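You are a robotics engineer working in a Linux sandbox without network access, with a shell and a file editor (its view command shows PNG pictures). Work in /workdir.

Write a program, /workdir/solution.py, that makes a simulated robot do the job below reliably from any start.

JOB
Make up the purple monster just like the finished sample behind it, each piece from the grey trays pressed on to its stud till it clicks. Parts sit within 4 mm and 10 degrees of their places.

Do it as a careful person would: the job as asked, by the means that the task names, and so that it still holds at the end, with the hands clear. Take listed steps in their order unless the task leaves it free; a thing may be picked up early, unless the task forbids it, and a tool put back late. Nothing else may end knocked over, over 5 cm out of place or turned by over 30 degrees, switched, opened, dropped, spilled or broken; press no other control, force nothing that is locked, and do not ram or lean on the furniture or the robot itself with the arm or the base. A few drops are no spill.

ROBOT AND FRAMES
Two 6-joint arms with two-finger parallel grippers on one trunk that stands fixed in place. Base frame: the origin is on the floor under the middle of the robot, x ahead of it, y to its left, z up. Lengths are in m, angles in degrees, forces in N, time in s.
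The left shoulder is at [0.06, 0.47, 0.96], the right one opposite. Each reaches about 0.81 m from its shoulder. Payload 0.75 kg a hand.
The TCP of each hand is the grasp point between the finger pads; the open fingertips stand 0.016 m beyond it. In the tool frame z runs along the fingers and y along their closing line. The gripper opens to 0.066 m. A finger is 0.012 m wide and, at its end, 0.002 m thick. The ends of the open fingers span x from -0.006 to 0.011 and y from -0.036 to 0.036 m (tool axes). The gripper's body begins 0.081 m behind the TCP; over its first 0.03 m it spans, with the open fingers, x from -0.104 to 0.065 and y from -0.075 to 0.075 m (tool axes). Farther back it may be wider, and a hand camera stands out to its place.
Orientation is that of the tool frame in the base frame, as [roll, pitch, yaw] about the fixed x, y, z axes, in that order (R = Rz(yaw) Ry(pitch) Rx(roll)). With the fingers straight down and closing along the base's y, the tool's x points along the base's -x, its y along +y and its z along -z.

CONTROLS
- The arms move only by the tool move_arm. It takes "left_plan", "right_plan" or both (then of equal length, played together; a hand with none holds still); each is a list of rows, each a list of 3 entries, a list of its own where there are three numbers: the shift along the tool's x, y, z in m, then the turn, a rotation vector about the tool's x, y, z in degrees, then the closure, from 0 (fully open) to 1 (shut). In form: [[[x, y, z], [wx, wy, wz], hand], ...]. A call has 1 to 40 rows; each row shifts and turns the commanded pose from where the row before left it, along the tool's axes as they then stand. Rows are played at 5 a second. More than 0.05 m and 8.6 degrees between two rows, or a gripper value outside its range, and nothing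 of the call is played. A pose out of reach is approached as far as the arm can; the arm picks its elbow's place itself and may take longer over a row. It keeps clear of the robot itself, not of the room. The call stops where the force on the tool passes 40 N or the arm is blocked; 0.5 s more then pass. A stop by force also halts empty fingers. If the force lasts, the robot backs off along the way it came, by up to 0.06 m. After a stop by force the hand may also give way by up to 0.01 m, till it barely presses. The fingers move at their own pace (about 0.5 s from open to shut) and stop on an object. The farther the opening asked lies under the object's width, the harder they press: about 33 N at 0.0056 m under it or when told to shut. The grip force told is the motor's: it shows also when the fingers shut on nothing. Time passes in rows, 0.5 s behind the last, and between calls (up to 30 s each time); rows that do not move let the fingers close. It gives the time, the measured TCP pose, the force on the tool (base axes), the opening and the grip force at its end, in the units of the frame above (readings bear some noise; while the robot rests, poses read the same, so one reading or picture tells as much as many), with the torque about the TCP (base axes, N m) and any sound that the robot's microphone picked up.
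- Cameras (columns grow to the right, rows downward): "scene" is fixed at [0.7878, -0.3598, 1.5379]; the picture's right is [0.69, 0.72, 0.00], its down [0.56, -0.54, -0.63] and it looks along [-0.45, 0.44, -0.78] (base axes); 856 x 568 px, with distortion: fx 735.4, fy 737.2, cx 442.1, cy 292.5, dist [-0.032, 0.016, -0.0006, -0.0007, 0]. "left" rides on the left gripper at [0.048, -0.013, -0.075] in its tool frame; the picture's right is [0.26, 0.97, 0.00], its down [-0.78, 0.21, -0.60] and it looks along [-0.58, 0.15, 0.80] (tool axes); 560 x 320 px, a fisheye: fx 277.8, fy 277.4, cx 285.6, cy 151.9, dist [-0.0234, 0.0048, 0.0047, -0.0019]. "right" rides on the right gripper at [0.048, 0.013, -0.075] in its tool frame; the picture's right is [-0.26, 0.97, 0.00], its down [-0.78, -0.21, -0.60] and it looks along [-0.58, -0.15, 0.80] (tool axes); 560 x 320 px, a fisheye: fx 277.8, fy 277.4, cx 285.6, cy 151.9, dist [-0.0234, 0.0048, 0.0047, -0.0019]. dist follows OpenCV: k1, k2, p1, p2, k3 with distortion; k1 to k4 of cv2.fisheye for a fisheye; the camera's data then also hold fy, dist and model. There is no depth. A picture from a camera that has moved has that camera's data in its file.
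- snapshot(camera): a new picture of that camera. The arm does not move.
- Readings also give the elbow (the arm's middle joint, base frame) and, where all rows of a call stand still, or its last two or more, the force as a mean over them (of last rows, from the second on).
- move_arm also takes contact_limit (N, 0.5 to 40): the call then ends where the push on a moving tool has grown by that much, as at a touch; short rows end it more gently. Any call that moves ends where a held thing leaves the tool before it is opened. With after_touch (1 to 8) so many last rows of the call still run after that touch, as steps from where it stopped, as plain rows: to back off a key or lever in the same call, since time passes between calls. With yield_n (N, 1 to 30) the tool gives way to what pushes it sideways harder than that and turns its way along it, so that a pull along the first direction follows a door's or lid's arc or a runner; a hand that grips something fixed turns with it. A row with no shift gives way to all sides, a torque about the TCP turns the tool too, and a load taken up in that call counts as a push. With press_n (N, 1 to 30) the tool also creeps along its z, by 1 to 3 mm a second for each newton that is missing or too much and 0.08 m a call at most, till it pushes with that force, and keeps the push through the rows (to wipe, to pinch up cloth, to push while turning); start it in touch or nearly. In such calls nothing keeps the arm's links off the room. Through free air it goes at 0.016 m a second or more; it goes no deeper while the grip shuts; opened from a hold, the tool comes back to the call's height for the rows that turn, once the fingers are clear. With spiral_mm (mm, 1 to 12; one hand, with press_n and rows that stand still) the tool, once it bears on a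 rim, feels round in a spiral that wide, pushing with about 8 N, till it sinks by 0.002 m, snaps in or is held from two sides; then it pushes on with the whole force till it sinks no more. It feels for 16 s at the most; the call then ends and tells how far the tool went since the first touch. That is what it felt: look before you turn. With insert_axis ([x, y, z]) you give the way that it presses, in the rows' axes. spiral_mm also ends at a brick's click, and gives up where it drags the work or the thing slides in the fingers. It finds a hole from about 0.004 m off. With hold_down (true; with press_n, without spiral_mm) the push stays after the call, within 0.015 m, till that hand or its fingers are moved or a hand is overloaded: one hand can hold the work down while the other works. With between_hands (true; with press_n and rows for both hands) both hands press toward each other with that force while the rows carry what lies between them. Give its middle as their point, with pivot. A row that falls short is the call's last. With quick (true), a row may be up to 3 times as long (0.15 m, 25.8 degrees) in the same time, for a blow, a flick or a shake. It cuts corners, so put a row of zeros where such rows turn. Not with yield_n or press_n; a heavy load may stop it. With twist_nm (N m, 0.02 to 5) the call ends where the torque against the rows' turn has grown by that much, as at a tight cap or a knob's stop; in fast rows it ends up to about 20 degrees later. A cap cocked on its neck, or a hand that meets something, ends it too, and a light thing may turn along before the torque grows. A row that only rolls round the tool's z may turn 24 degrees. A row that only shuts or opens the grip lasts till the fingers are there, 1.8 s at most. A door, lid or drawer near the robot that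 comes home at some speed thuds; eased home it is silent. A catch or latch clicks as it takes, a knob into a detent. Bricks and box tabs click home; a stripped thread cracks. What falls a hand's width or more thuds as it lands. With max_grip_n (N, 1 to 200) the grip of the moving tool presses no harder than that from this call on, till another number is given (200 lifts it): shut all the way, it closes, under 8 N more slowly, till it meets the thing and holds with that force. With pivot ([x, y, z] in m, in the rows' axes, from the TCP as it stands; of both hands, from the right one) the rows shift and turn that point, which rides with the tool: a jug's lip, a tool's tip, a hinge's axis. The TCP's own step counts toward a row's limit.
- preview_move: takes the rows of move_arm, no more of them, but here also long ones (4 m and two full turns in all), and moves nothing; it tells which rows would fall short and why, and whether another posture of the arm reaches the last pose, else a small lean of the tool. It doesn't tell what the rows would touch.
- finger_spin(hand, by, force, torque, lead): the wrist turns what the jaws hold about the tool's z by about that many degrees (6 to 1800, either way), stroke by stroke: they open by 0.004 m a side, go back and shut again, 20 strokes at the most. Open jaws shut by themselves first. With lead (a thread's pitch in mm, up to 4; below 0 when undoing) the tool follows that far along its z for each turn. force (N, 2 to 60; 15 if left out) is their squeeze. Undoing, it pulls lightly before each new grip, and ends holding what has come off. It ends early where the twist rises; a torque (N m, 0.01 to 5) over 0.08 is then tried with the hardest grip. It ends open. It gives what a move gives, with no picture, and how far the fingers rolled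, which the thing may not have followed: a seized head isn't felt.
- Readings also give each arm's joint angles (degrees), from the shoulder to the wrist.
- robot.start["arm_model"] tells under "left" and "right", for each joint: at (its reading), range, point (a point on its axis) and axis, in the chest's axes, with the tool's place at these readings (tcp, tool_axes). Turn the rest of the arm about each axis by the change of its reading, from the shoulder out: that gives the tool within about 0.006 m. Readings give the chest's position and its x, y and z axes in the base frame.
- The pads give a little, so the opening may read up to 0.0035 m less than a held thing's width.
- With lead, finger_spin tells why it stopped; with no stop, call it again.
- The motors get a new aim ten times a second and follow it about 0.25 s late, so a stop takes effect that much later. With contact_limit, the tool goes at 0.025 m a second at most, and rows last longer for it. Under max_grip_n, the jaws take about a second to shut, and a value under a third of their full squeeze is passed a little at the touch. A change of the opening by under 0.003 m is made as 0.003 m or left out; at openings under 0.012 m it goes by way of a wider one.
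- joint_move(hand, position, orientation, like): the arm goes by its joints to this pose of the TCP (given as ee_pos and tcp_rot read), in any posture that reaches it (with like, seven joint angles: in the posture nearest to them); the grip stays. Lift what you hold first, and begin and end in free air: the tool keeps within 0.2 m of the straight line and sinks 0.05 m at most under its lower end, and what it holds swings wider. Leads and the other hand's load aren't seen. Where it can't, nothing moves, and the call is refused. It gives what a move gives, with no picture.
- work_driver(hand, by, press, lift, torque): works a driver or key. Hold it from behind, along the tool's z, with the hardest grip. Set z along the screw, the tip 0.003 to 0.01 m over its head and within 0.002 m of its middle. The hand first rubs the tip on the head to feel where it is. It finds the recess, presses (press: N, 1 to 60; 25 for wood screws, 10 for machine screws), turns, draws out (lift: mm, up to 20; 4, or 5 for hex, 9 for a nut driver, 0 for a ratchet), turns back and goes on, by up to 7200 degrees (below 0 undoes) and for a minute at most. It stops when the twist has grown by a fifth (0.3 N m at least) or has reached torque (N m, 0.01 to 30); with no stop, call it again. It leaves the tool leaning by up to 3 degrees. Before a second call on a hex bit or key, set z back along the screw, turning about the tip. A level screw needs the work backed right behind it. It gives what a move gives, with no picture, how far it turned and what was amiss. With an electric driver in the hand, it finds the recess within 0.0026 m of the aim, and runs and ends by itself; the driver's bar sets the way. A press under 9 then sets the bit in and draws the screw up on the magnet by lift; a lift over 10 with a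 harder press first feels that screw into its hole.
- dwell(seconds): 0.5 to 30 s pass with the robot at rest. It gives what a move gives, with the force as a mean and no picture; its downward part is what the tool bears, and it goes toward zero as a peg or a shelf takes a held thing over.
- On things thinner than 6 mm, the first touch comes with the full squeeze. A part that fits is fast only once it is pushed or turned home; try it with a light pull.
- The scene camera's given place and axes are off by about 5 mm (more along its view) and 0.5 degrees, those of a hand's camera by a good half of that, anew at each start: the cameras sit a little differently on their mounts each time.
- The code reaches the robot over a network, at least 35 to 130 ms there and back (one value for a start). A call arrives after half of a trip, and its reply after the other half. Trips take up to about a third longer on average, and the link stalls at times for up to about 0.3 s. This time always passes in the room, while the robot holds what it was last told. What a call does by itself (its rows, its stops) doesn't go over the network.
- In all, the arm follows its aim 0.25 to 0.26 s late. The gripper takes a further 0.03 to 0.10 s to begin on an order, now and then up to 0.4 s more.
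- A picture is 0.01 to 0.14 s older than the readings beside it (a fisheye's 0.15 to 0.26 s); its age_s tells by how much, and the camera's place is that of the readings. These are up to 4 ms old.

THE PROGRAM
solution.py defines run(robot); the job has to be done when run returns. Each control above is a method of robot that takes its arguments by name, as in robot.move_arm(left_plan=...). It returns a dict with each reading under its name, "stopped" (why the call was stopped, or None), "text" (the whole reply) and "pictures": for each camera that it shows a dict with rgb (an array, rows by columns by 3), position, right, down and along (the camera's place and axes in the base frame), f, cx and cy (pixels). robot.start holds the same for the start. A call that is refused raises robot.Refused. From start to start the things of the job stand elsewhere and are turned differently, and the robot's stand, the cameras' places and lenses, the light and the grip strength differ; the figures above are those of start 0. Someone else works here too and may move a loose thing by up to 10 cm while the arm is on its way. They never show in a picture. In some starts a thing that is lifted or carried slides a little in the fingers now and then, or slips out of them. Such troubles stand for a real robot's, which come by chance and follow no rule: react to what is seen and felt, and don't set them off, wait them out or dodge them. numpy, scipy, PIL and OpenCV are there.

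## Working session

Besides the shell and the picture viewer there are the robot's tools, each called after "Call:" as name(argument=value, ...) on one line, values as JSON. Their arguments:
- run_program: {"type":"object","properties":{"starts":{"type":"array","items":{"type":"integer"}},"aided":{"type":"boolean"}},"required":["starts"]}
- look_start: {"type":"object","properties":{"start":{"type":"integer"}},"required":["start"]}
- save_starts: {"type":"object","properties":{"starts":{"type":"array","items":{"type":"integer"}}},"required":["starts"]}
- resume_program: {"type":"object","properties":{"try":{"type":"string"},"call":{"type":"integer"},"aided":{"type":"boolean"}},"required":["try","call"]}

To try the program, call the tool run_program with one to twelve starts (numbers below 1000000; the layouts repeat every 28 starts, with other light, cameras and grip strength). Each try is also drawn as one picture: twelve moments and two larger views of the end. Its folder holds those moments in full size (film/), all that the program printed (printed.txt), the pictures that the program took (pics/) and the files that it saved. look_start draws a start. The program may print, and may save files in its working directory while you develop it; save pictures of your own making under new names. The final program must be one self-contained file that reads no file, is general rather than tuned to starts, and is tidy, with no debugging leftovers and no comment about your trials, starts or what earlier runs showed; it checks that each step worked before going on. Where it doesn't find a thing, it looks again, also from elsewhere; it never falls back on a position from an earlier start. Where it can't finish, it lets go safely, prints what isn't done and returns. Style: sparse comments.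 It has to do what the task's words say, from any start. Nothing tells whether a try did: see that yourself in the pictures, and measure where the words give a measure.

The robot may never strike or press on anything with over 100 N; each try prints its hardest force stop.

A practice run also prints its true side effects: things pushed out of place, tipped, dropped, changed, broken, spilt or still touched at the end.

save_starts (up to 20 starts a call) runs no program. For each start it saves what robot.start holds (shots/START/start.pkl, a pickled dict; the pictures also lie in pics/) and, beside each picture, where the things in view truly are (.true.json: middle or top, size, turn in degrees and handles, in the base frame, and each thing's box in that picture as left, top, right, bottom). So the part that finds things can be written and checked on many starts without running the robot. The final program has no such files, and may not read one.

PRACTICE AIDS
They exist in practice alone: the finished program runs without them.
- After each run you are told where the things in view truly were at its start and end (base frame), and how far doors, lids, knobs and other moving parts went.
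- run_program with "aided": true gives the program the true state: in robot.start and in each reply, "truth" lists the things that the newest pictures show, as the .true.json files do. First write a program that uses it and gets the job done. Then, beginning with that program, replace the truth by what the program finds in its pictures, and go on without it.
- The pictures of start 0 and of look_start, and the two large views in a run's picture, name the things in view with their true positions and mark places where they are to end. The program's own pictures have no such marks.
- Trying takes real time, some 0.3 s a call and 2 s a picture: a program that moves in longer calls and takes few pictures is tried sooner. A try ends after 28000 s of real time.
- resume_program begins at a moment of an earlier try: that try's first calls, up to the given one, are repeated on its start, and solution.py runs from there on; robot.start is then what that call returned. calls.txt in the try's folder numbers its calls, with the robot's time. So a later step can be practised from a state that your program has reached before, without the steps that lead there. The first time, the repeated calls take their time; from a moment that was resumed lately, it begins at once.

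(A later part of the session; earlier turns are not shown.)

View /workdir/runs/051_start137/film.png

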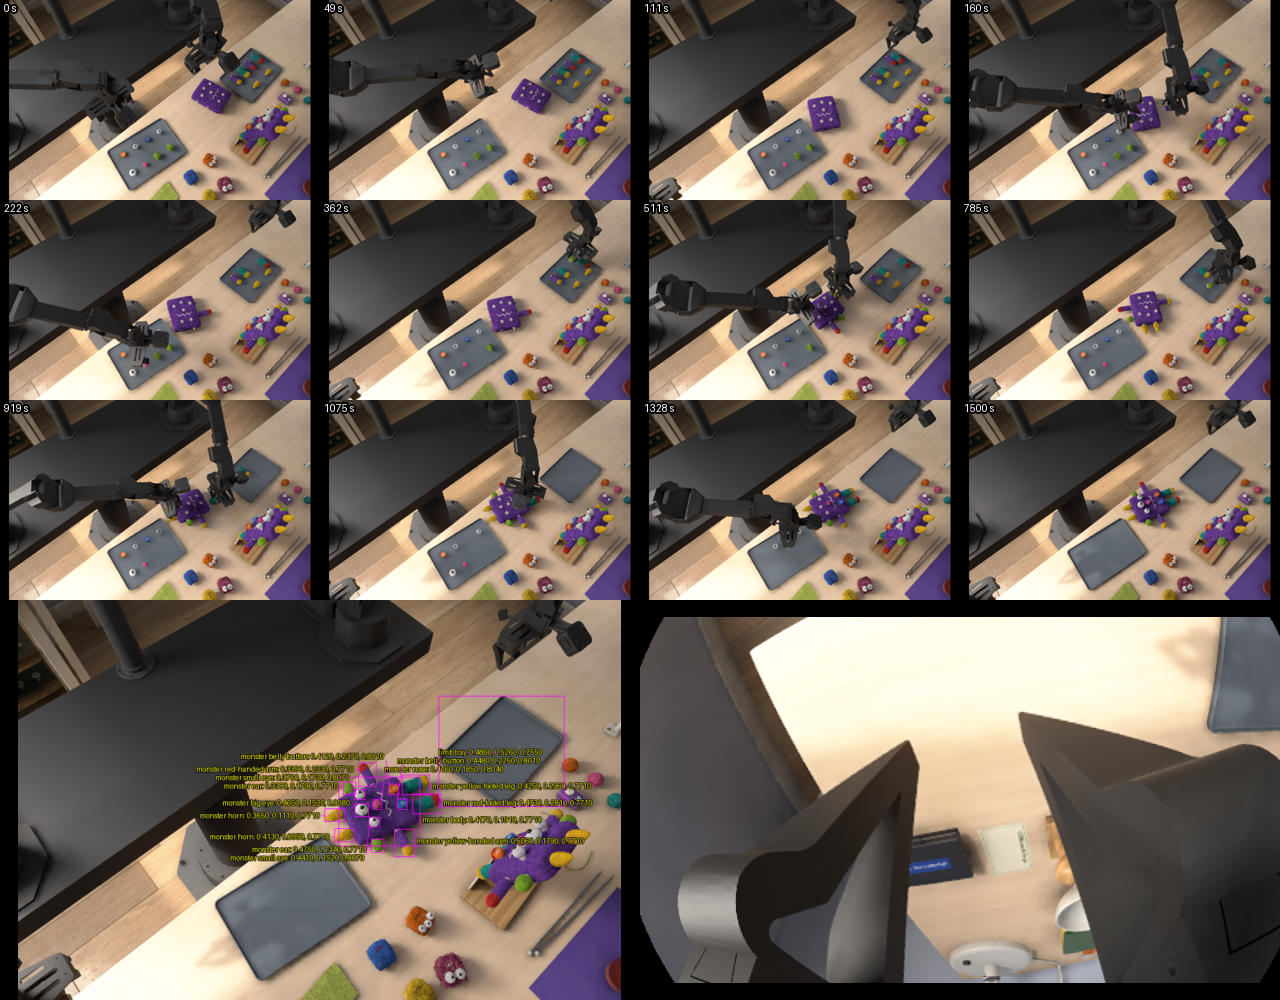

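Call:
run_program(starts=[139,140,141,142,143,144,145,146,147,148,149,150])

```text
start 139: the program ran to its end; ended at 1303 s after 653 calls; force stops 0; side effects: none; picture: runs/052_start139/film.png
truly, at the start (base frame, m): monster body middle [0.483, 0.215, 0.771], turned 150.0 degrees; monster big eye middle [0.455, -0.164, 0.766], turned -89.0 degrees; monster nose middle [0.454, -0.109, 0.762], turned -89.0 degrees; monster small eye middle [0.372, 0.004, 0.765], turned -89.0 degrees; monster belly button middle [0.373, -0.051, 0.76], turned -89.0 degrees; monster horn middle [0.46, 0.565, 0.765], turned 99.0 degrees; monster ear middle [0.452, 0.006, 0.766], turned -89.0 degrees; monster yellow-handed arm middle [0.411, 0.415, 0.764], turned -77.0 degrees; monster red-footed leg middle [0.375, 0.576, 0.767], turned -77.0 degrees; monster small eye middle [0.374, -0.106, 0.765], turned -89.0 degrees; monster belly button middle [0.375, -0.161, 0.76], turned -89.0 degrees; monster horn middle [0.481, 0.472, 0.765], turned 99.0 degrees; monster ear middle [0.453, -0.054, 0.766], turned -89.0 degrees; monster red-handed arm middle [0.386, 0.522, 0.764], turned -77.0 degrees; monster yellow-footed leg middle [0.4, 0.469, 0.767], turned -77.0 degrees; face tray middle [0.414, -0.08, 0.755], turned -89.0 degrees
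truly, at the end (base frame, m): monster body middle [0.38, 0.168, 0.771], turned 161.0 degrees; monster big eye middle [0.367, 0.129, 0.808], turned -12.0 degrees; monster nose middle [0.378, 0.162, 0.804], turned -41.0 degrees; monster small eye middle [0.338, 0.15, 0.807], turned -82.0 degrees; monster belly button middle [0.411, 0.201, 0.801], turned -111.0 degrees; monster horn middle [0.327, 0.088, 0.771], turned -19.0 degrees; monster ear middle [0.3, 0.157, 0.771], turned 71.0 degrees; monster yellow-handed arm middle [0.468, 0.155, 0.771], turned -109.0 degrees; monster red-footed leg middle [0.436, 0.257, 0.771], turned -19.0 degrees; monster small eye middle [0.402, 0.128, 0.807], turned -44.0 degrees; monster belly button middle [0.375, 0.214, 0.801], turned -107.0 degrees; monster horn middle [0.374, 0.072, 0.771], turned 161.0 degrees; monster ear middle [0.437, 0.111, 0.771], turned -109.0 degrees; monster red-handed arm middle [0.301, 0.211, 0.771], turned 71.0 degrees; monster yellow-footed leg middle [0.388, 0.273, 0.771], turned -19.0 degrees; limb tray middle [0.421, 0.5, 0.755], turned -77.0 degrees
truly, parts that move: counter reset button slides from 0 (shut) to 4 (open) mm: -0 at the start, -0 to -0 on the way, -0 at the end
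All pieces are on.

start 140: the program ran to its end; ended at 1558 s after 763 calls; force stops 0; side effects: none; picture: runs/052_start140/film.png
truly, at the start (base frame, m): monster body middle [0.533, 0.247, 0.771], turned 7.0 degrees; monster big eye middle [0.491, -0.193, 0.766], turned -88.0 degrees; monster nose middle [0.489, -0.138, 0.762], turned -88.0 degrees; monster small eye middle [0.405, -0.026, 0.765], turned -88.0 degrees; monster belly button middle [0.407, -0.081, 0.76], turned -88.0 degrees; monster horn middle [0.533, 0.548, 0.765], turned 86.0 degrees; monster ear middle [0.485, -0.023, 0.766], turned -88.0 degrees; monster yellow-handed arm middle [0.451, 0.414, 0.764], turned -90.0 degrees; monster red-footed leg middle [0.454, 0.579, 0.767], turned -90.0 degrees; monster small eye middle [0.409, -0.136, 0.765], turned -88.0 degrees; monster belly button middle [0.411, -0.191, 0.76], turned -88.0 degrees; monster horn middle [0.533, 0.453, 0.765], turned 86.0 degrees; monster ear middle [0.487, -0.083, 0.766], turned -88.0 degrees; monster red-handed arm middle [0.452, 0.524, 0.764], turned -90.0 degrees; monster yellow-footed leg middle [0.453, 0.469, 0.767], turned -90.0 degrees; face tray middle [0.448, -0.11, 0.755], turned -88.0 degrees
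truly, at the end (base frame, m): monster body middle [0.42, 0.142, 0.771], turned 161.0 degrees; monster big eye middle [0.407, 0.103, 0.808], turned -24.0 degrees; monster nose middle [0.418, 0.136, 0.804], turned -63.0 degrees; monster small eye middle [0.442, 0.102, 0.807], turned -51.0 degrees; monster belly button middle [0.452, 0.175, 0.801], turned -108.0 degrees; monster horn middle [0.366, 0.063, 0.771], turned -19.0 degrees; monster ear middle [0.34, 0.131, 0.771], turned 71.0 degrees; monster yellow-handed arm middle [0.508, 0.128, 0.771], turned -109.0 degrees; monster red-footed leg middle [0.477, 0.23, 0.771], turned -19.0 degrees; monster small eye middle [0.378, 0.125, 0.807], turned -56.0 degrees; monster belly button middle [0.416, 0.188, 0.801], turned -108.0 degrees; monster horn middle [0.414, 0.047, 0.771], turned 161.0 degrees; monster ear middle [0.477, 0.084, 0.771], turned -109.0 degrees; monster red-handed arm middle [0.342, 0.186, 0.771], turned 71.0 degrees; monster yellow-footed leg middle [0.43, 0.247, 0.771], turned -19.0 degrees; limb tray middle [0.481, 0.494, 0.755], turned -90.0 degrees
Trouble: the left arm stopped: stopped in row 11 (left hand): the held thing left the tool; the commanded pose is now the measured one.
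Trouble: the body is not where it was.
All pieces are on.

start 141: the program ran to its end; ended at 1342 s after 690 calls; force stops 0; side effects: none; picture: runs/052_start141/film.png
truly, at the start (base frame, m): monster body middle [0.502, 0.247, 0.771], turned 84.0 degrees; monster big eye middle [0.5, -0.081, 0.766], turned -99.0 degrees; monster nose middle [0.508, -0.026, 0.762], turned -99.0 degrees; monster small eye middle [0.446, 0.099, 0.765], turned -99.0 degrees; monster belly button middle [0.438, 0.045, 0.76], turned -99.0 degrees; monster horn middle [0.507, 0.655, 0.765], turned 97.0 degrees; monster ear middle [0.525, 0.087, 0.766], turned -99.0 degrees; monster yellow-handed arm middle [0.453, 0.507, 0.764], turned -79.0 degrees; monster red-footed leg middle [0.423, 0.67, 0.767], turned -79.0 degrees; monster small eye middle [0.43, -0.009, 0.765], turned -99.0 degrees; monster belly button middle [0.422, -0.064, 0.76], turned -99.0 degrees; monster horn middle [0.526, 0.562, 0.765], turned 97.0 degrees; monster ear middle [0.516, 0.028, 0.766], turned -99.0 degrees; monster red-handed arm middle [0.432, 0.615, 0.764], turned -79.0 degrees; monster yellow-footed leg middle [0.445, 0.562, 0.767], turned -79.0 degrees; face tray middle [0.473, 0.009, 0.755], turned -99.0 degrees
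truly, at the end (base frame, m): monster body middle [0.4, 0.246, 0.771], turned 152.0 degrees; monster big eye middle [0.381, 0.209, 0.808], turned -108.0 degrees; monster nose middle [0.397, 0.24, 0.804], turned -158.0 degrees; monster small eye middle [0.356, 0.235, 0.807], turned -70.0 degrees; monster belly button middle [0.436, 0.274, 0.801], turned -115.0 degrees; monster horn middle [0.335, 0.176, 0.771], turned -28.0 degrees; monster ear middle [0.319, 0.247, 0.771], turned 62.0 degrees; monster yellow-handed arm middle [0.485, 0.219, 0.771], turned -118.0 degrees; monster red-footed leg middle [0.47, 0.325, 0.771], turned -28.0 degrees; monster small eye middle [0.416, 0.203, 0.807], turned -83.0 degrees; monster belly button middle [0.403, 0.292, 0.801], turned -114.0 degrees; monster horn middle [0.38, 0.152, 0.771], turned -28.0 degrees; monster ear middle [0.448, 0.18, 0.771], turned -118.0 degrees; monster red-handed arm middle [0.432, 0.615, 0.764], turned -79.0 degrees; monster yellow-footed leg middle [0.425, 0.348, 0.771], turned -28.0 degrees; limb tray middle [0.467, 0.591, 0.755], turned -79.0 degrees
Trouble: there is no room to work on the body.
Trouble: there is no room to work on the body.
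Trouble: there is no room to work on the body.
Trouble: there is no room to work on the body.
Trouble: there is no room to work on the body.
Trouble: there is no room to work on the body.
Trouble: there is no room to work on the body.
Trouble: there is no room to work on the body.
Trouble: there is no room to work on the body.
Trouble: there is no room to work on the body.
Trouble: there is no room to work on the body.
Trouble: there is no room to work on the body.
Not done: red-handed arm

start 142: the program ran to its end; ended at 1386 s after 651 calls; force stops 0; side effects: none; picture: runs/052_start142/film.png
truly, at the start (base frame, m): monster body middle [0.407, 0.205, 0.771], turned -41.0 degrees; monster big eye middle [0.355, -0.193, 0.766], turned -81.0 degrees; monster nose middle [0.346, -0.138, 0.762], turned -81.0 degrees; monster small eye middle [0.249, -0.038, 0.765], turned -81.0 degrees; monster belly button middle [0.258, -0.092, 0.76], turned -81.0 degrees; monster horn middle [0.384, 0.614, 0.765], turned 81.0 degrees; monster ear middle [0.328, -0.025, 0.766], turned -81.0 degrees; monster yellow-handed arm middle [0.292, 0.487, 0.764], turned -95.0 degrees; monster red-footed leg middle [0.307, 0.651, 0.767], turned -95.0 degrees; monster small eye middle [0.267, -0.146, 0.765], turned -81.0 degrees; monster belly button middle [0.276, -0.201, 0.76], turned -81.0 degrees; monster horn middle [0.376, 0.519, 0.765], turned 81.0 degrees; monster ear middle [0.338, -0.084, 0.766], turned -81.0 degrees; monster red-handed arm middle [0.3, 0.596, 0.764], turned -95.0 degrees; monster yellow-footed leg middle [0.298, 0.541, 0.767], turned -95.0 degrees; finished sample middle [0.573, 0.217, 0.887], turned -94.0 degrees
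truly, at the end (base frame, m): monster body middle [0.333, 0.152, 0.771], turned 164.0 degrees; monster big eye middle [0.321, 0.113, 0.808], turned -51.0 degrees; monster nose middle [0.331, 0.146, 0.804], turned -53.0 degrees; monster small eye middle [0.292, 0.133, 0.807], turned 14.0 degrees; monster belly button middle [0.363, 0.187, 0.801], turned -18.0 degrees; monster horn middle [0.283, 0.071, 0.771], turned 164.0 degrees; monster ear middle [0.253, 0.138, 0.771], turned 74.0 degrees; monster yellow-handed arm middle [0.422, 0.142, 0.771], turned -106.0 degrees; monster red-footed leg middle [0.386, 0.243, 0.771], turned -16.0 degrees; monster small eye middle [0.357, 0.114, 0.807], turned -147.0 degrees; monster belly button middle [0.327, 0.198, 0.801], turned -15.0 degrees; monster horn middle [0.331, 0.056, 0.771], turned -16.0 degrees; monster ear middle [0.392, 0.097, 0.771], turned -106.0 degrees; monster red-handed arm middle [0.253, 0.192, 0.771], turned 74.0 degrees; monster yellow-footed leg middle [0.338, 0.257, 0.771], turned -16.0 degrees; limb tray middle [0.327, 0.564, 0.755], turned -95.0 degrees
Trouble: the first small eye is not where it was.
All pieces are on.

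start 143: the program ran to its end; ended at 1312 s after 645 calls; force stops 0; side effects: none; picture: runs/052_start143/film.png
truly, at the start (base frame, m): monster body middle [0.381, 0.173, 0.771], turned 61.0 degrees; monster big eye middle [0.335, -0.155, 0.766], turned -93.0 degrees; monster nose middle [0.337, -0.1, 0.762], turned -93.0 degrees; monster small eye middle [0.262, 0.019, 0.765], turned -93.0 degrees; monster belly button middle [0.26, -0.036, 0.76], turned -93.0 degrees; monster horn middle [0.38, 0.579, 0.765], turned 80.0 degrees; monster ear middle [0.342, 0.015, 0.766], turned -93.0 degrees; monster yellow-handed arm middle [0.286, 0.453, 0.764], turned -96.0 degrees; monster red-footed leg middle [0.304, 0.617, 0.767], turned -96.0 degrees; monster small eye middle [0.257, -0.091, 0.765], turned -93.0 degrees; monster belly button middle [0.255, -0.146, 0.76], turned -93.0 degrees; monster horn middle [0.371, 0.484, 0.765], turned 80.0 degrees; monster ear middle [0.34, -0.045, 0.766], turned -93.0 degrees; monster red-handed arm middle [0.296, 0.563, 0.764], turned -96.0 degrees; monster yellow-footed leg middle [0.293, 0.508, 0.767], turned -96.0 degrees; face tray middle [0.299, -0.068, 0.755], turned -93.0 degrees
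truly, at the end (base frame, m): monster body middle [0.307, 0.187, 0.771], turned 164.0 degrees; monster big eye middle [0.295, 0.148, 0.808], turned -44.0 degrees; monster nose middle [0.305, 0.182, 0.804], turned -109.0 degrees; monster small eye middle [0.266, 0.168, 0.807], turned -143.0 degrees; monster belly button middle [0.337, 0.222, 0.801], turned 165.0 degrees; monster horn middle [0.257, 0.106, 0.771], turned -16.0 degrees; monster ear middle [0.227, 0.173, 0.771], turned 74.0 degrees; monster yellow-handed arm middle [0.396, 0.178, 0.771], turned -106.0 degrees; monster red-footed leg middle [0.359, 0.279, 0.771], turned -16.0 degrees; monster small eye middle [0.331, 0.149, 0.807], turned 35.0 degrees; monster belly button middle [0.3, 0.233, 0.801], turned -14.0 degrees; monster horn middle [0.305, 0.092, 0.771], turned -16.0 degrees; monster ear middle [0.366, 0.133, 0.771], turned -106.0 degrees; monster red-handed arm middle [0.227, 0.227, 0.771], turned 74.0 degrees; monster yellow-footed leg middle [0.311, 0.292, 0.771], turned -16.0 degrees; limb tray middle [0.323, 0.53, 0.755], turned -96.0 degrees
Trouble: the right arm does not reach.
All pieces are on.

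start 144: the program ran to its end; ended at 1971 s after 948 calls; force stops 0; side effects: none; picture: runs/052_start144/film.png
truly, at the start (base frame, m): monster body middle [0.446, 0.205, 0.771], turned -171.0 degrees; monster big eye middle [0.419, -0.19, 0.766], turned -78.0 degrees; monster nose middle [0.407, -0.136, 0.762], turned -78.0 degrees; monster small eye middle [0.305, -0.039, 0.765], turned -78.0 degrees; monster belly button middle [0.317, -0.093, 0.76], turned -78.0 degrees; monster horn middle [0.392, 0.568, 0.765], turned 93.0 degrees; monster ear middle [0.384, -0.023, 0.766], turned -78.0 degrees; monster yellow-handed arm middle [0.328, 0.424, 0.764], turned -83.0 degrees; monster red-footed leg middle [0.309, 0.588, 0.767], turned -83.0 degrees; monster small eye middle [0.328, -0.147, 0.765], turned -78.0 degrees; monster belly button middle [0.339, -0.201, 0.76], turned -78.0 degrees; monster horn middle [0.404, 0.473, 0.765], turned 93.0 degrees; monster ear middle [0.396, -0.082, 0.766], turned -78.0 degrees; monster red-handed arm middle [0.314, 0.533, 0.764], turned -83.0 degrees; monster yellow-footed leg middle [0.323, 0.479, 0.767], turned -83.0 degrees; face tray middle [0.362, -0.114, 0.755], turned -78.0 degrees
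truly, at the end (base frame, m): monster body middle [0.35, 0.158, 0.771], turned 156.0 degrees; monster big eye middle [0.333, 0.121, 0.808], turned -113.0 degrees; monster nose middle [0.347, 0.153, 0.804], turned -51.0 degrees; monster small eye middle [0.369, 0.117, 0.807], turned 87.0 degrees; monster belly button middle [0.384, 0.189, 0.801], turned -24.0 degrees; monster horn middle [0.289, 0.084, 0.771], turned 156.0 degrees; monster ear middle [0.269, 0.155, 0.771], turned 66.0 degrees; monster yellow-handed arm middle [0.437, 0.137, 0.771], turned -114.0 degrees; monster red-footed leg middle [0.414, 0.241, 0.771], turned -24.0 degrees; monster small eye middle [0.307, 0.144, 0.807], turned -59.0 degrees; monster belly button middle [0.35, 0.204, 0.801], turned -22.0 degrees; monster horn middle [0.335, 0.064, 0.771], turned 156.0 degrees; monster ear middle [0.401, 0.096, 0.771], turned -114.0 degrees; monster red-handed arm middle [0.276, 0.208, 0.771], turned 66.0 degrees; monster yellow-footed leg middle [0.369, 0.262, 0.771], turned -24.0 degrees; limb tray middle [0.347, 0.507, 0.755], turned -83.0 degrees
truly, parts that move: row counter button slides from 0 (shut) to 4 (open) mm: -0 at the start, -0 to -0 on the way, -0 at the end
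Trouble: the second horn is not where it was.
Trouble: the first small eye does not go on.
All pieces are on.

start 145: the program ran to its end; ended at 3943 s after 1932 calls; force stops 0; side effects: none; picture: runs/052_start145/film.png
truly, at the start (base frame, m): monster body middle [0.533, 0.153, 0.771], turned -152.0 degrees; monster big eye middle [0.533, -0.256, 0.766], turned -86.0 degrees; monster nose middle [0.529, -0.201, 0.762], turned -86.0 degrees; monster small eye middle [0.44, -0.092, 0.765], turned -86.0 degrees; monster belly button middle [0.445, -0.147, 0.76], turned -86.0 degrees; monster horn middle [0.541, 0.57, 0.765], turned 91.0 degrees; monster ear middle [0.52, -0.086, 0.766], turned -86.0 degrees; monster yellow-handed arm middle [0.472, 0.429, 0.764], turned -85.0 degrees; monster red-footed leg middle [0.459, 0.593, 0.767], turned -85.0 degrees; monster small eye middle [0.449, -0.202, 0.765], turned -86.0 degrees; monster belly button middle [0.453, -0.257, 0.76], turned -86.0 degrees; monster horn middle [0.55, 0.476, 0.765], turned 91.0 degrees; monster ear middle [0.525, -0.146, 0.766], turned -86.0 degrees; monster red-handed arm middle [0.462, 0.538, 0.764], turned -85.0 degrees; monster yellow-footed leg middle [0.469, 0.484, 0.767], turned -85.0 degrees; face tray middle [0.487, -0.174, 0.755], turned -86.0 degrees
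truly, at the end (base frame, m): monster body middle [0.446, 0.11, 0.771], turned 165.0 degrees; monster big eye middle [0.435, 0.071, 0.808], turned -33.0 degrees; monster nose middle [0.444, 0.104, 0.804], turned -112.0 degrees; monster small eye middle [0.405, 0.09, 0.807], turned -110.0 degrees; monster belly button middle [0.475, 0.146, 0.801], turned -105.0 degrees; monster horn middle [0.446, 0.014, 0.771], turned 165.0 degrees; monster ear middle [0.367, 0.094, 0.771], turned 75.0 degrees; monster yellow-handed arm middle [0.535, 0.103, 0.771], turned -105.0 degrees; monster red-footed leg middle [0.497, 0.202, 0.771], turned -15.0 degrees; monster small eye middle [0.471, 0.072, 0.807], turned -143.0 degrees; monster belly button middle [0.438, 0.156, 0.801], turned 166.0 degrees; monster horn middle [0.397, 0.028, 0.771], turned 165.0 degrees; monster ear middle [0.506, 0.056, 0.771], turned -105.0 degrees; monster red-handed arm middle [0.365, 0.149, 0.771], turned 75.0 degrees; monster yellow-footed leg middle [0.449, 0.215, 0.771], turned -15.0 degrees; limb tray middle [0.494, 0.511, 0.755], turned -85.0 degrees
truly, parts that move: row counter button slides from 0 (shut) to 4 (open) mm: -0 at the start, -0 to -0 on the way, -0 at the end
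Trouble: the fingers missed the body.
Trouble: the fingers missed the body.
Trouble: the fingers missed the body.
Trouble: the fingers missed the body.
Trouble: the fingers missed the body.
Trouble: the fingers missed the body.
Trouble: the body is not where it was.
Trouble: the fingers missed the body.
Trouble: the fingers missed the body.
Trouble: the fingers missed the body.
Trouble: the right arm stopped: stopped in row 11 (right hand): the held thing left the tool; the commanded pose is now the measured one.
Trouble: the fingers missed the body.
Trouble: the fingers missed the body.
Trouble: the left arm does not reach.
Trouble: the fingers missed the body.
Trouble: the fingers missed the body.
Trouble: the fingers missed the body.
Trouble: the fingers missed the body.
Trouble: the fingers missed the body.
Trouble: the fingers missed the body.
Trouble: the fingers missed the body.
Trouble: the fingers missed the body.
Trouble: the fingers missed the body.
Trouble: the fingers missed the body.
Trouble: the fingers missed the body.
Trouble: the fingers missed the body.
Trouble: the fingers missed the body.
All pieces are on.

start 146: the program ran to its end; ended at 1520 s after 754 calls; force stops 0; side effects: none; picture: runs/052_start146/film.png
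truly, at the start (base frame, m): monster body middle [0.502, 0.246, 0.771], turned -14.0 degrees; monster big eye middle [0.42, -0.21, 0.766], turned -92.0 degrees; monster nose middle [0.422, -0.155, 0.762], turned -92.0 degrees; monster small eye middle [0.346, -0.037, 0.765], turned -92.0 degrees; monster belly button middle [0.344, -0.092, 0.76], turned -92.0 degrees; monster horn middle [0.491, 0.551, 0.765], turned 81.0 degrees; monster ear middle [0.426, -0.04, 0.766], turned -92.0 degrees; monster yellow-handed arm middle [0.399, 0.424, 0.764], turned -95.0 degrees; monster red-footed leg middle [0.415, 0.588, 0.767], turned -95.0 degrees; monster small eye middle [0.342, -0.147, 0.765], turned -92.0 degrees; monster belly button middle [0.34, -0.202, 0.76], turned -92.0 degrees; monster horn middle [0.484, 0.457, 0.765], turned 81.0 degrees; monster ear middle [0.424, -0.1, 0.766], turned -92.0 degrees; monster red-handed arm middle [0.408, 0.533, 0.764], turned -95.0 degrees; monster yellow-footed leg middle [0.406, 0.479, 0.767], turned -95.0 degrees; face tray middle [0.383, -0.123, 0.755], turned -92.0 degrees
truly, at the end (base frame, m): monster body middle [0.404, 0.127, 0.771], turned 163.0 degrees; monster big eye middle [0.391, 0.088, 0.808], turned -102.0 degrees; monster nose middle [0.402, 0.122, 0.804], turned -117.0 degrees; monster small eye middle [0.427, 0.089, 0.807], turned -65.0 degrees; monster belly button middle [0.434, 0.162, 0.801], turned -107.0 degrees; monster horn middle [0.352, 0.047, 0.771], turned 163.0 degrees; monster ear middle [0.324, 0.114, 0.771], turned 73.0 degrees; monster yellow-handed arm middle [0.492, 0.117, 0.771], turned -107.0 degrees; monster red-footed leg middle [0.458, 0.218, 0.771], turned -17.0 degrees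; monster small eye middle [0.362, 0.109, 0.807], turned -74.0 degrees; monster belly button middle [0.398, 0.173, 0.801], turned -107.0 degrees; monster horn middle [0.4, 0.032, 0.771], turned -17.0 degrees; monster ear middle [0.462, 0.071, 0.771], turned -107.0 degrees; monster red-handed arm middle [0.324, 0.169, 0.771], turned 73.0 degrees; monster yellow-footed leg middle [0.41, 0.232, 0.771], turned -17.0 degrees; limb tray middle [0.435, 0.501, 0.755], turned -95.0 degrees
Trouble: the right arm does not reach.
All pieces are on.

start 147: the program ran to its end; ended at 1520 s after 759 calls; force stops 0; side effects: none; picture: runs/052_start147/film.png
truly, at the start (base frame, m): monster body middle [0.552, 0.253, 0.771], turned -21.0 degrees; monster big eye middle [0.527, -0.126, 0.766], turned -90.0 degrees; monster nose middle [0.527, -0.071, 0.762], turned -90.0 degrees; monster small eye middle [0.448, 0.044, 0.765], turned -90.0 degrees; monster belly button middle [0.448, -0.011, 0.76], turned -90.0 degrees; monster horn middle [0.531, 0.616, 0.765], turned 79.0 degrees; monster ear middle [0.528, 0.044, 0.766], turned -90.0 degrees; monster yellow-handed arm middle [0.432, 0.493, 0.764], turned -98.0 degrees; monster red-footed leg middle [0.456, 0.656, 0.767], turned -98.0 degrees; monster small eye middle [0.447, -0.066, 0.765], turned -90.0 degrees; monster belly button middle [0.447, -0.121, 0.76], turned -90.0 degrees; monster horn middle [0.518, 0.522, 0.765], turned 79.0 degrees; monster ear middle [0.527, -0.016, 0.766], turned -90.0 degrees; monster red-handed arm middle [0.447, 0.602, 0.764], turned -98.0 degrees; monster yellow-footed leg middle [0.441, 0.547, 0.767], turned -98.0 degrees; face tray middle [0.487, -0.041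, 0.755], turned -90.0 degrees
truly, at the end (base frame, m): monster body middle [0.436, 0.201, 0.771], turned 150.0 degrees; monster big eye middle [0.415, 0.165, 0.808], turned -99.0 degrees; monster nose middle [0.433, 0.195, 0.804], turned -91.0 degrees; monster small eye middle [0.45, 0.158, 0.807], turned -81.0 degrees; monster belly button middle [0.473, 0.228, 0.801], turned -119.0 degrees; monster horn middle [0.411, 0.108, 0.771], turned -30.0 degrees; monster ear middle [0.355, 0.205, 0.771], turned 60.0 degrees; monster yellow-handed arm middle [0.52, 0.171, 0.771], turned -120.0 degrees; monster red-footed leg middle [0.508, 0.277, 0.771], turned -30.0 degrees; monster small eye middle [0.391, 0.191, 0.807], turned -126.0 degrees; monster belly button middle [0.44, 0.246, 0.801], turned -30.0 degrees; monster horn middle [0.368, 0.133, 0.771], turned -30.0 degrees; monster ear middle [0.48, 0.133, 0.771], turned 60.0 degrees; monster red-handed arm middle [0.368, 0.258, 0.771], turned 60.0 degrees; monster yellow-footed leg middle [0.465, 0.302, 0.771], turned -30.0 degrees; limb tray middle [0.472, 0.569, 0.755], turned -98.0 degrees
Trouble: the body is not where it was.
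All pieces are on.

start 148: the program ran to its end; ended at 1436 s after 710 calls; force stops 0; side effects: none; picture: runs/052_start148/film.png
truly, at the start (base frame, m): monster body middle [0.485, 0.264, 0.771], turned -161.0 degrees; monster big eye middle [0.433, -0.204, 0.766], turned -97.0 degrees; monster nose middle [0.44, -0.149, 0.762], turned -97.0 degrees; monster small eye middle [0.375, -0.025, 0.765], turned -97.0 degrees; monster belly button middle [0.368, -0.08, 0.76], turned -97.0 degrees; monster horn middle [0.465, 0.627, 0.765], turned 93.0 degrees; monster ear middle [0.455, -0.035, 0.766], turned -97.0 degrees; monster yellow-handed arm middle [0.4, 0.484, 0.764], turned -83.0 degrees; monster red-footed leg middle [0.382, 0.648, 0.767], turned -83.0 degrees; monster small eye middle [0.361, -0.134, 0.765], turned -97.0 degrees; monster belly button middle [0.354, -0.189, 0.76], turned -97.0 degrees; monster horn middle [0.476, 0.533, 0.765], turned 93.0 degrees; monster ear middle [0.447, -0.095, 0.766], turned -97.0 degrees; monster red-handed arm middle [0.387, 0.593, 0.764], turned -83.0 degrees; monster yellow-footed leg middle [0.395, 0.539, 0.767], turned -83.0 degrees; face tray middle [0.404, -0.114, 0.755], turned -97.0 degrees
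truly, at the end (base frame, m): monster body middle [0.395, 0.145, 0.771], turned 163.0 degrees; monster big eye middle [0.383, 0.106, 0.808], turned -52.0 degrees; monster nose middle [0.393, 0.139, 0.804], turned -30.0 degrees; monster small eye middle [0.354, 0.126, 0.807], turned -92.0 degrees; monster belly button middle [0.425, 0.18, 0.801], turned -108.0 degrees; monster horn middle [0.392, 0.049, 0.771], turned -17.0 degrees; monster ear middle [0.315, 0.132, 0.771], turned 73.0 degrees; monster yellow-handed arm middle [0.484, 0.134, 0.771], turned -107.0 degrees; monster red-footed leg middle [0.449, 0.235, 0.771], turned -17.0 degrees; monster small eye middle [0.419, 0.106, 0.807], turned -171.0 degrees; monster belly button middle [0.389, 0.191, 0.801], turned -16.0 degrees; monster horn middle [0.344, 0.064, 0.771], turned 163.0 degrees; monster ear middle [0.453, 0.089, 0.771], turned -107.0 degrees; monster red-handed arm middle [0.316, 0.186, 0.771], turned 73.0 degrees; monster yellow-footed leg middle [0.401, 0.25, 0.771], turned -17.0 degrees; limb tray middle [0.419, 0.567, 0.755], turned -83.0 degrees
All pieces are on.

start 149: the program ran to its end; ended at 1336 s after 693 calls; force stops 0; side effects: none; picture: runs/052_start149/film.png
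truly, at the start (base frame, m): monster body middle [0.5, 0.193, 0.771], turned 86.0 degrees; monster big eye middle [0.492, -0.185, 0.766], turned -97.0 degrees; monster nose middle [0.498, -0.131, 0.762], turned -97.0 degrees; monster small eye middle [0.432, -0.007, 0.765], turned -97.0 degrees; monster belly button middle [0.426, -0.062, 0.76], turned -97.0 degrees; monster horn middle [0.524, 0.506, 0.765], turned 74.0 degrees; monster ear middle [0.512, -0.017, 0.766], turned -97.0 degrees; monster yellow-handed arm middle [0.417, 0.39, 0.764], turned -102.0 degrees; monster red-footed leg middle [0.452, 0.552, 0.767], turned -102.0 degrees; monster small eye middle [0.419, -0.116, 0.765], turned -97.0 degrees; monster belly button middle [0.413, -0.171, 0.76], turned -97.0 degrees; monster horn middle [0.505, 0.413, 0.765], turned 74.0 degrees; monster ear middle [0.505, -0.076, 0.766], turned -97.0 degrees; monster red-handed arm middle [0.439, 0.498, 0.764], turned -102.0 degrees; monster yellow-footed leg middle [0.43, 0.444, 0.767], turned -102.0 degrees; face tray middle [0.462, -0.096, 0.755], turned -97.0 degrees
truly, at the end (base frame, m): monster body middle [0.419, 0.159, 0.771], turned 174.0 degrees; monster big eye middle [0.414, 0.118, 0.808], turned -16.0 degrees; monster nose middle [0.418, 0.153, 0.804], turned -122.0 degrees; monster small eye middle [0.382, 0.132, 0.807], turned -91.0 degrees; monster belly button middle [0.442, 0.198, 0.801], turned -94.0 degrees; monster horn middle [0.433, 0.064, 0.771], turned -6.0 degrees; monster ear middle [0.487, 0.115, 0.771], turned -96.0 degrees; monster yellow-handed arm middle [0.508, 0.165, 0.771], turned -96.0 degrees; monster red-footed leg middle [0.454, 0.258, 0.771], turned -6.0 degrees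; monster small eye middle [0.449, 0.125, 0.807], turned -47.0 degrees; monster belly button middle [0.404, 0.202, 0.801], turned -95.0 degrees; monster horn middle [0.384, 0.069, 0.771], turned 174.0 degrees; monster ear middle [0.343, 0.131, 0.771], turned 84.0 degrees; monster red-handed arm middle [0.333, 0.184, 0.771], turned 84.0 degrees; monster yellow-footed leg middle [0.405, 0.263, 0.771], turned -6.0 degrees; limb tray middle [0.462, 0.463, 0.755], turned -102.0 degrees
Trouble: the nose is not where it was.
All pieces are on.

start 150: the program ran to its end; ended at 1312 s after 642 calls; force stops 0; side effects: none; picture: runs/052_start150/film.png
truly, at the start (base frame, m): monster body middle [0.458, 0.243, 0.771], turned 91.0 degrees; monster big eye middle [0.421, -0.151, 0.766], turned -84.0 degrees; monster nose middle [0.416, -0.096, 0.762], turned -84.0 degrees; monster small eye middle [0.325, 0.01, 0.765], turned -84.0 degrees; monster belly button middle [0.331, -0.044, 0.76], turned -84.0 degrees; monster horn middle [0.397, 0.611, 0.765], turned 92.0 degrees; monster ear middle [0.405, 0.018, 0.766], turned -84.0 degrees; monster yellow-handed arm middle [0.329, 0.469, 0.764], turned -84.0 degrees; monster red-footed leg middle [0.314, 0.634, 0.767], turned -84.0 degrees; monster small eye middle [0.336, -0.099, 0.765], turned -84.0 degrees; monster belly button middle [0.341, -0.154, 0.76], turned -84.0 degrees; monster horn middle [0.406, 0.517, 0.765], turned 92.0 degrees; monster ear middle [0.411, -0.042, 0.766], turned -84.0 degrees; monster red-handed arm middle [0.318, 0.579, 0.764], turned -84.0 degrees; monster yellow-footed leg middle [0.326, 0.524, 0.767], turned -84.0 degrees; face tray middle [0.373, -0.07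, 0.755], turned -84.0 degrees
truly, at the end (base frame, m): monster body middle [0.333, 0.179, 0.771], turned 162.0 degrees; monster big eye middle [0.321, 0.14, 0.808], turned -81.0 degrees; monster nose middle [0.331, 0.173, 0.804], turned -70.0 degrees; monster small eye middle [0.356, 0.14, 0.807], turned -57.0 degrees; monster belly button middle [0.364, 0.213, 0.801], turned -17.0 degrees; monster horn middle [0.281, 0.099, 0.771], turned 162.0 degrees; monster ear middle [0.253, 0.167, 0.771], turned 72.0 degrees; monster yellow-handed arm middle [0.422, 0.167, 0.771], turned -108.0 degrees; monster red-footed leg middle [0.389, 0.268, 0.771], turned -18.0 degrees; monster small eye middle [0.292, 0.161, 0.807], turned -28.0 degrees; monster belly button middle [0.328, 0.225, 0.801], turned -16.0 degrees; monster horn middle [0.328, 0.083, 0.771], turned -18.0 degrees; monster ear middle [0.391, 0.122, 0.771], turned -108.0 degrees; monster red-handed arm middle [0.255, 0.222, 0.771], turned 72.0 degrees; monster yellow-footed leg middle [0.341, 0.284, 0.771], turned -18.0 degrees; limb tray middle [0.35, 0.552, 0.755], turned -84.0 degrees
Trouble: the first ear was lost from sight.
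All pieces are on.
```

```bash
cd /workdir && cat tmp/dry2.py && ls tmp/*.py | tr '\n' ' ' && cat dev/dbg.py dev/log.py && ls runs/052_start141 runs/052_start145 && head -c 1500 runs/052_start145/calls.txt; nproc
```

```text
from dry import *
import io,contextlib,collections
def mover(j,rng,times):
    _adv=Job.advance; n=[0]
    def adv(s,p,again):
        n[0]+=1
        if n[0] in times:
            t=s.body if rng.random()<.5 else p
            for _ in range(200):
                a=rng.random()*6.3; d=level(a)*rng.uniform(.04,.1); W=t.world; c=t.middle
                T=pose(p=c+d)@pose(turn(EZ*rng.normal()*20*DEG))@pose(p=-c)@W
                balls=s.outline(T,t.balls) if t is s.body else moved(T,t.balls)
                if gap_between(balls,s.obstacles(t))>2*MM and (t is not s.body or all(tr.beyond(T[:3,3])>.06 for tr in s.trays)) and s.field.outside(c+d)<.03:
                    if t is not s.body: T=t.resting(T[:3,:3],np.r_[(c+d)[:2],s.ground(c+d)])
                    t.T=T; log('MOVED',t.name,show(T)); break
        return _adv(s,p,again)
    j.advance=lambda p,a:adv(j,p,a)
for seed in map(int,sys.argv[1:]):
    k=seed%28; rng=np.random.default_rng(seed)
    Dev.f=open(f'/workdir/tmp/dry{seed}.txt','w'); Dev.calls=0; t0=time.time(); j=Job(Fake(k)); load(j,k); j.survey=lambda:None; j.inspect=lambda:[]
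    if seed>=28: mover(j,rng,set(rng.integers(1,18,3)))
    with contextlib.redirect_stdout(io.StringIO()): j.work()
    Dev.f.flush(); L=open(f'/workdir/tmp/dry{seed}.txt').read()
    print(seed,[p.name for p in j.pieces if not p.fixed] or '','d%d r%d %.0fs'%(L.count('handle'),L.count('set_down'),time.time()-t0),dict(collections.Counter(l.split(None,1)[1].strip()[8:60] for l in L.splitlines() if 'TROUBLE' in l or 'Traceback' in l)) or '',flush=True)
tmp/a1.py tmp/a2.py tmp/a3.py tmp/a4.py tmp/a5.py tmp/a6.py tmp/a7.py tmp/ba.py tmp/bodyba.py tmp/btn.py tmp/camerr.py tmp/col.py tmp/col2.py tmp/col3.py tmp/col4.py tmp/col5.py tmp/col6.py tmp/col7.py tmp/crop.py tmp/dry.py tmp/dry2.py tmp/dry3.py tmp/dry4.py tmp/dry5.py tmp/drylib11953.py tmp/drylib11954.py tmp/drylib7069.py tmp/ds.py tmp/dv.py tmp/e.py tmp/e1.py tmp/ed.py tmp/expo.py tmp/final.py tmp/fing.py tmp/fs.py tmp/held.py tmp/j1.py tmp/j2.py tmp/j3.py tmp/j4.py tmp/k1.py tmp/l1.py tmp/lay.py tmp/lg.py tmp/lib.py tmp/mm.py tmp/mont.py tmp/nudge.py tmp/p4.py tmp/p40.py tmp/p41.py tmp/p42.py tmp/p43.py tmp/p44.py tmp/p45.py tmp/p46.py tmp/plot.py tmp/pushes.py tmp/q1.py tmp/q2.py tmp/q3.py tmp/replay.py tmp/replib.py tmp/rp.py tmp/rr.py tmp/s1.py tmp/sb.py tmp/sheet.py tmp/slide.py tmp/slides.py tmp/sm.py tmp/sol_crowd.py tmp/st.py tmp/stlib.py tmp/sv.py tmp/t1.py tmp/t2.py tmp/t3.py tmp/t4.py tmp/t5.py tmp/t6.py tmp/t7.py tmp/t8.py tmp/top.py tmp/vm.py tmp/z.py 

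# ---- development helpers
import pickle, time, sys, os, traceback
np.set_printoptions(precision=2, suppress=True, linewidth=200)
def draw(sight, name=None, scale=1.5):
    v = sight.view
    im = cv2.resize((v.rgb[:, :, ::-1] * 255).astype(np.uint8), None, fx=scale, fy=scale)
    sight.places()
    pt = lambda u: tuple(((u + .5) * scale - .5).round().astype(int).tolist())
    for k, (f, s, _) in enumerate(sight.parts):
        if s.colours:
            for u in sight.in_sight(k)[1]: cv2.circle(im, pt(u), 0, (0, 0, 255), -1)
    for f in getattr(sight, 'found', []):
        for u in f[3]: cv2.circle(im, pt(u), 0, (0, 255, 0), -1)
    im = im[::-1, ::-1].copy() if v.fisheye else im
    if name: cv2.imwrite(name, im, [cv2.IMWRITE_JPEG_QUALITY, 88])
    return im
cv2.setNumThreads(1)
class Dev: n = 0; calls = 0; depth = 0; f = None; job = None; truth = {}; t0 = time.time(); draw = True; last = None
def log(*a):
    if Dev.f is None: Dev.f = open('log.txt', 'w')
    print('%4d' % Dev.calls, ' ' * Dev.depth + ' '.join(str(x) for x in a), file=Dev.f, flush=True)
def show(x):
    if isinstance(x, Thing): return x.name
    if isinstance(x, Arm): return x.side
    if isinstance(x, np.ndarray) and x.shape == (4, 4):
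        return '<%.0f %.0f %.0f h%.0f t%.0f>' % (*(x[:3, 3] / MM), heading(-x[:3, 0] if x[2, 2] < 0 else x[:3, 0]) / DEG, np.degrees(np.arccos(min(1, abs(x[2, 2])))))
    if isinstance(x, (list, tuple)): return '[' + ' '.join(show(y) for y in x[:4]) + ']'
    if isinstance(x, (float, np.floating)): return '%.3g' % x
    if isinstance(x, np.ndarray): return np.array2string(x, precision=3)
    return '' if callable(x) or isinstance(x, View) else str(x)
def trace(cls, name, after=None):
    f = getattr(cls, name)
    def g(self, *a, **k):
        log(name, *[show(x) for x in a]); Dev.depth += 1; t = time.process_time()
        try:
            r = f(self, *a, **k)
            if r is not None and not isinstance(r, View): log('->', show(r), '%.1fs' % (time.process_time() - t))
            if after: after(self, *a)
            return r
        except Trouble as e:
            if not getattr(e, 'told', 0): log('TROUBLE', e); e.told = 1
            raise
        except Exception as e:
            if not getattr(e, 'told', 0): log('Traceback', traceback.format_exc()); e.told = 1
            raise
        finally: Dev.depth -= 1
    setattr(cls, name, g)
def inhand(j, arm, piece, *a): log('in hand', piece.T[:3, 3] / MM, piece.T[:3, 2], 'w', arm.width)
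trace(Job, 'study', lambda j, p: log('studied', p.middle / MM, p.world[:3, 2]))
for n in 'freeing shove survey find take_hold set_down present hold_down press_on push withdraw recover advance route station handle inspect'.split():
    if hasattr(Job, n): trace(Job, n)
trace(Job, 'pick', inhand)
Dev.sc = Dev.sh = None
_capture, _agreement, _edges = Sight.capture, Sight.agreement, View.edges
def capture(self, thing): r = Dev.sc[thing] = _capture(self, thing); Dev.last = self; return r
def agreement(self, thing): r = Dev.sh[thing] = _agreement(self, thing); return r
Sight.capture, Sight.agreement = capture, agreement
_settle = World.settle
def settle(self, arm, view, things):
    outer = Dev.sc, Dev.sh; sc, sh = Dev.sc, Dev.sh = {}, {}; r = _settle(self, arm, view, things); Dev.sc, Dev.sh = outer
    weak = ['%s %s %s' % (t.name, '-' if sc[t] is None else '%.2f' % sc[t], np.array(sh[t])) for t in sc if (sh[t] and min(sh[t]) < .5) or len(things) == 1]
    if weak: log('  weak:' if len(things) > 1 else '  found:', '; '.join(weak))
    lost = [t.name for t in sc if t.lost]
    if lost: log('  LOST', lost)
    return r
World.settle = settle
_locate = Sight.locate
def locate(self, thing, centre, reach, penalty):
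    r = _locate(self, thing, centre, reach, penalty)
    if reach < .04 and r[0] > .35: log('  locate', thing.name, '%.2f' % r[0], r[2] / MM, r[1][:, 2])
    return r
Sight.locate = locate
_look = World.look
def look(self, arm, *needed):
    T0, b0, t = arm.world, self.body.world, time.process_time(); p = arm.load if isinstance(arm.load, Piece) else None; h0 = p.T if p else None; Dev.n += 1; n = Dev.n; Dev.last = None
    try: return _look(self, arm, *needed)
    finally:
        d, e = inverse(T0) @ arm.world, inverse(b0) @ self.body.world
        txt = ' held %s %.1f misfit %s' % ((p.T - h0)[:3, 3] / MM, apart(p.T, h0)[1] / DEG, self.misfit(p) / MM) if p and p.parent is arm else ''
        log('look %d %s %s tool %.1f %.1f body %.1f %.1f%s %.1fs' % (n, arm.side, show(arm.world), norm(d[:3, 3]) / MM, norm(turn_of(d)) / DEG, norm(e[:2, 3]) / MM, turn_of(e)[2] / DEG, txt, time.process_time() - t))
        if Dev.last and Dev.draw: draw(Dev.last, 'v%03d.jpg' % n)
World.look = look
_take = Arm.take
def take(self, reply): self.reply = reply; _take(self, reply)
Arm.take = take
_compare = Sight.compare
def compare(self, piece):
    s = _compare(self, piece); ax = np.array(piece.postures)[:, :, 2]; k = s.argmax(); log('  compare', ax[k], '%.0f by %.0f' % (s[k], s[k] - s[ax @ ax[k] < .8].max())); return s
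Sight.compare = compare
_stitches = Sight.stitches
def stitches(self, b):
    r = _stitches(self, b); T = inverse(self.camera.world) @ b.world
    if b.parent is self.camera.parent:
        U = self.view.project(apply(T, square(2.1 * MM, 0.35 * MM).reshape(-1, 1, 3) + revolve([(12, x) for x in (2, 2.7, 3.4, 4.1)], 48))); w = np.fft.rfft(1 - sample(self.view.hsv[1], U).reshape(-1, 4, 48).mean(1)) / 48; w = w[np.abs(w[:, 4]).argmax()]
        log('  waves %.2f %.2f' % (unit(T[:3, 3]) @ T[:3, 2], sample(self.view.mask(*b.colours), U).mean()), (np.abs(w[1:6]) * 1000).round().astype(int), 'own %.0f' % (wrap(-np.angle(w[4])) / 4 / DEG))
    if norm(T[:3, 3]) < .26 and (r is not None or b.parent):
        a = None if r is None else heading(b.world[:3, :3] @ level(r)) - CROSS; f = lambda x: round(float(wrap(4 * x) / 4 / DEG))
        log('  cross', b.name, 'd%.0f' % (norm(T[:3, 3]) / MM), 'held' if isinstance(b.parent, Arm) else 'on' if b.fixed else 'loose', *([] if r is None else ['world', f(a), 'body', f(a - heading(Dev.job.body.world[:3, 0]))]))
    return r
Sight.stitches = stitches
_arrive = Arm.arrive
def arrive(self, T, direction, point=np.zeros(3), **k):
    c = Dev.calls; r = _arrive(self, T, direction, point, **k); log('arrive', (apply(self.world, point) - apply(T, point)) / MM, Dev.calls - c); return r
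Arm.arrive = arrive
_creep = Arm.creep
def creep(self, aims):
    _creep(self, aims)
    if sys._getframe(1).f_code.co_name == 'push' and self.load: log('pushed', Dev.job.misfit(self.load) / MM, 'F', np.array(self.reply[self.side + '_contact_force']), np.array(self.reply[self.other.side + '_contact_force']), self.reply.get('heard', ''))
    if sys._getframe(1).f_code.co_name == 'hold_down': log('held', (apply(self.world, TIP_CORNER)[2] - TABLE_Z - BODY_TOP) / MM, 'F', np.array(self.reply[self.side + '_contact_force']), 'w', self.width)
Arm.creep = creep
class Spy:
    def __init__(s, robot):
        s.robot, s.start, s.Refused = robot, robot.start, robot.Refused; s.f = open('replies.pkl', 'wb'); pickle.dump(robot.start, s.f)
    def __getattr__(s, name):
        def call(**k):
            r = getattr(s.robot, name)(**k); Dev.calls += 1; keep = dict(r)
            keep['pictures'] = {c: {a: b for a, b in p.items() if a != 'rgb'} for c, p in r.get('pictures', {}).items()}
            pickle.dump((name, k, keep), s.f); s.f.flush()
            if name == 'joint_move': log('JUMP', k['hand'])
            if r.get('heard') and r['heard'] != 'snap': log('HEARD', r['heard'])
            if r.get('stopped'): log('STOPPED', r['stopped'])
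            if name == 'snapshot' and k['camera'] == 'scene': Dev.scene = r
            return r
        return call
_init = Job.__init__
def init(self, robot): _init(self, robot); Dev.job = self
Job.__init__ = init
class Keep(pickle.Pickler):
    def persistent_id(s, o):
        if isinstance(o, Spy): return 'ROBOT'
        return s.names.get(id(o))
class Fetch(pickle.Unpickler):
    def persistent_load(s, n): return s.robot if n == 'ROBOT' else globals()[n]
def keep(job):
    if not isinstance(job.left.robot, Spy): return
    with open('state%04d.pkl' % Dev.calls, 'wb') as f:
        p = Keep(f); p.names = {id(v): k for k, v in globals().items() if isinstance(v, (type, Solid)) and getattr(v, '__module__', '') == Job.__module__}; p.dump((job, Dev.n))
def fetch(path, robot):
    u = Fetch(open(path, 'rb')); u.robot = robot; Dev.job, Dev.n = u.load(); Dev.calls = int(path[-8:-4]); return Dev.job
_advance = Job.advance
def advance(self, *a): keep(self); return _advance(self, *a)
Job.advance = advance
import builtins
def print(*a, **k):
    if 'file' in k or not str(a[0]).startswith('Trouble'): builtins.print(*a, **k)
_run = run
def run(robot):
    try:
        spy = Spy(robot)
        if robot.start['time_s'] > 1:
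            path, *names = open('/workdir/tmp/resume.txt').read().strip().split('\n'); job = fetch(path, spy)
            for p in job.pieces:
                vars(p).setdefault('studied', False); vars(p).setdefault('strayed', False); vars(p).setdefault('stopovers', []); vars(p).setdefault('cross', None)
                if p.tumbled: p.tumble()
            for a in job.arms: a.time = 0
            if names: Job.work = lambda s: s.put_on([p for n in names for p in s.pieces if p.name == n])
            Job.__new__, Job.__init__, Job.survey = staticmethod(lambda c, *a: job), (lambda s, r: None), (lambda s: None)
        _run(spy)
    except Exception: log(traceback.format_exc()); raise
    finally: log('END real %.0f cpu %.0f' % (time.time() - Dev.t0, time.process_time()))
runs/052_start141:
calls.txt
film
film.png
pics
printed.txt
solution.py

runs/052_start145:
calls.txt
film
film.png
pics
printed.txt
solution.py
1 0.9 s joint_move
2 5.5 s move_arm
3 6.4 s joint_move
4 10.2 s move_arm
5 10.3 s snapshot
6 14.3 s move_arm
7 14.5 s snapshot
8 20.6 s move_arm
9 20.8 s snapshot
10 24.2 s move_arm
11 24.4 s snapshot
12 28.1 s move_arm
13 28.2 s snapshot
14 33.7 s move_arm
15 33.9 s snapshot
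16 36.7 s move_arm
17 36.9 s snapshot
18 43.4 s move_arm
19 50.1 s move_arm
20 50.2 s snapshot
21 53.3 s move_arm
22 53.4 s snapshot
23 58.0 s move_arm
24 58.1 s snapshot
25 61.5 s move_arm
26 61.7 s snapshot
27 68.5 s move_arm
28 75.8 s move_arm
29 75.9 s snapshot
30 84.7 s move_arm
31 84.9 s snapshot
32 86.7 s move_arm
33 86.8 s snapshot
34 88.8 s move_arm
35 91.3 s move_arm
36 93.7 s move_arm
37 95.1 s move_arm
38 98.6 s move_arm
39 100.0 s move_arm
40 101.5 s move_arm
41 103.5 s move_arm
42 103.6 s snapshot
43 109.8 s move_arm
44 109.9 s snapshot
45 111.7 s move_arm
46 111.9 s snapshot
47 113.8 s move_arm
48 116.3 s move_arm
49 118.7 s move_arm
50 120.2 s move_arm
51 122.2 s move_arm
52 122.3 s snapshot
53 127.2 s move_arm
54 127.3 s snapshot
55 132.9 s move_arm
56 133.1 s snapshot
57 134.7 s move_arm
58 134.9 s snapshot
59 136.9 s move_arm
60 139.6 s move_arm
61 142.0 s move_arm
62 144.4 s move_arm
63 146.8 s move_arm
64 148.3 s move_arm
65 151.1 s move_arm
66 153.3 s move_arm
67 153.5 s snapshot
68 156.1 s move_arm
69 158.5 s move_arm
70 160.9 s move_arm
71 163.3 s move_arm
72 163.5 s snapshot
73 165.5 s move_arm
74 167.3 s move_arm
75 169.1 s move_arm
76 171.0 s move_arm
77 172.8 s move_arm
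78 1742
```

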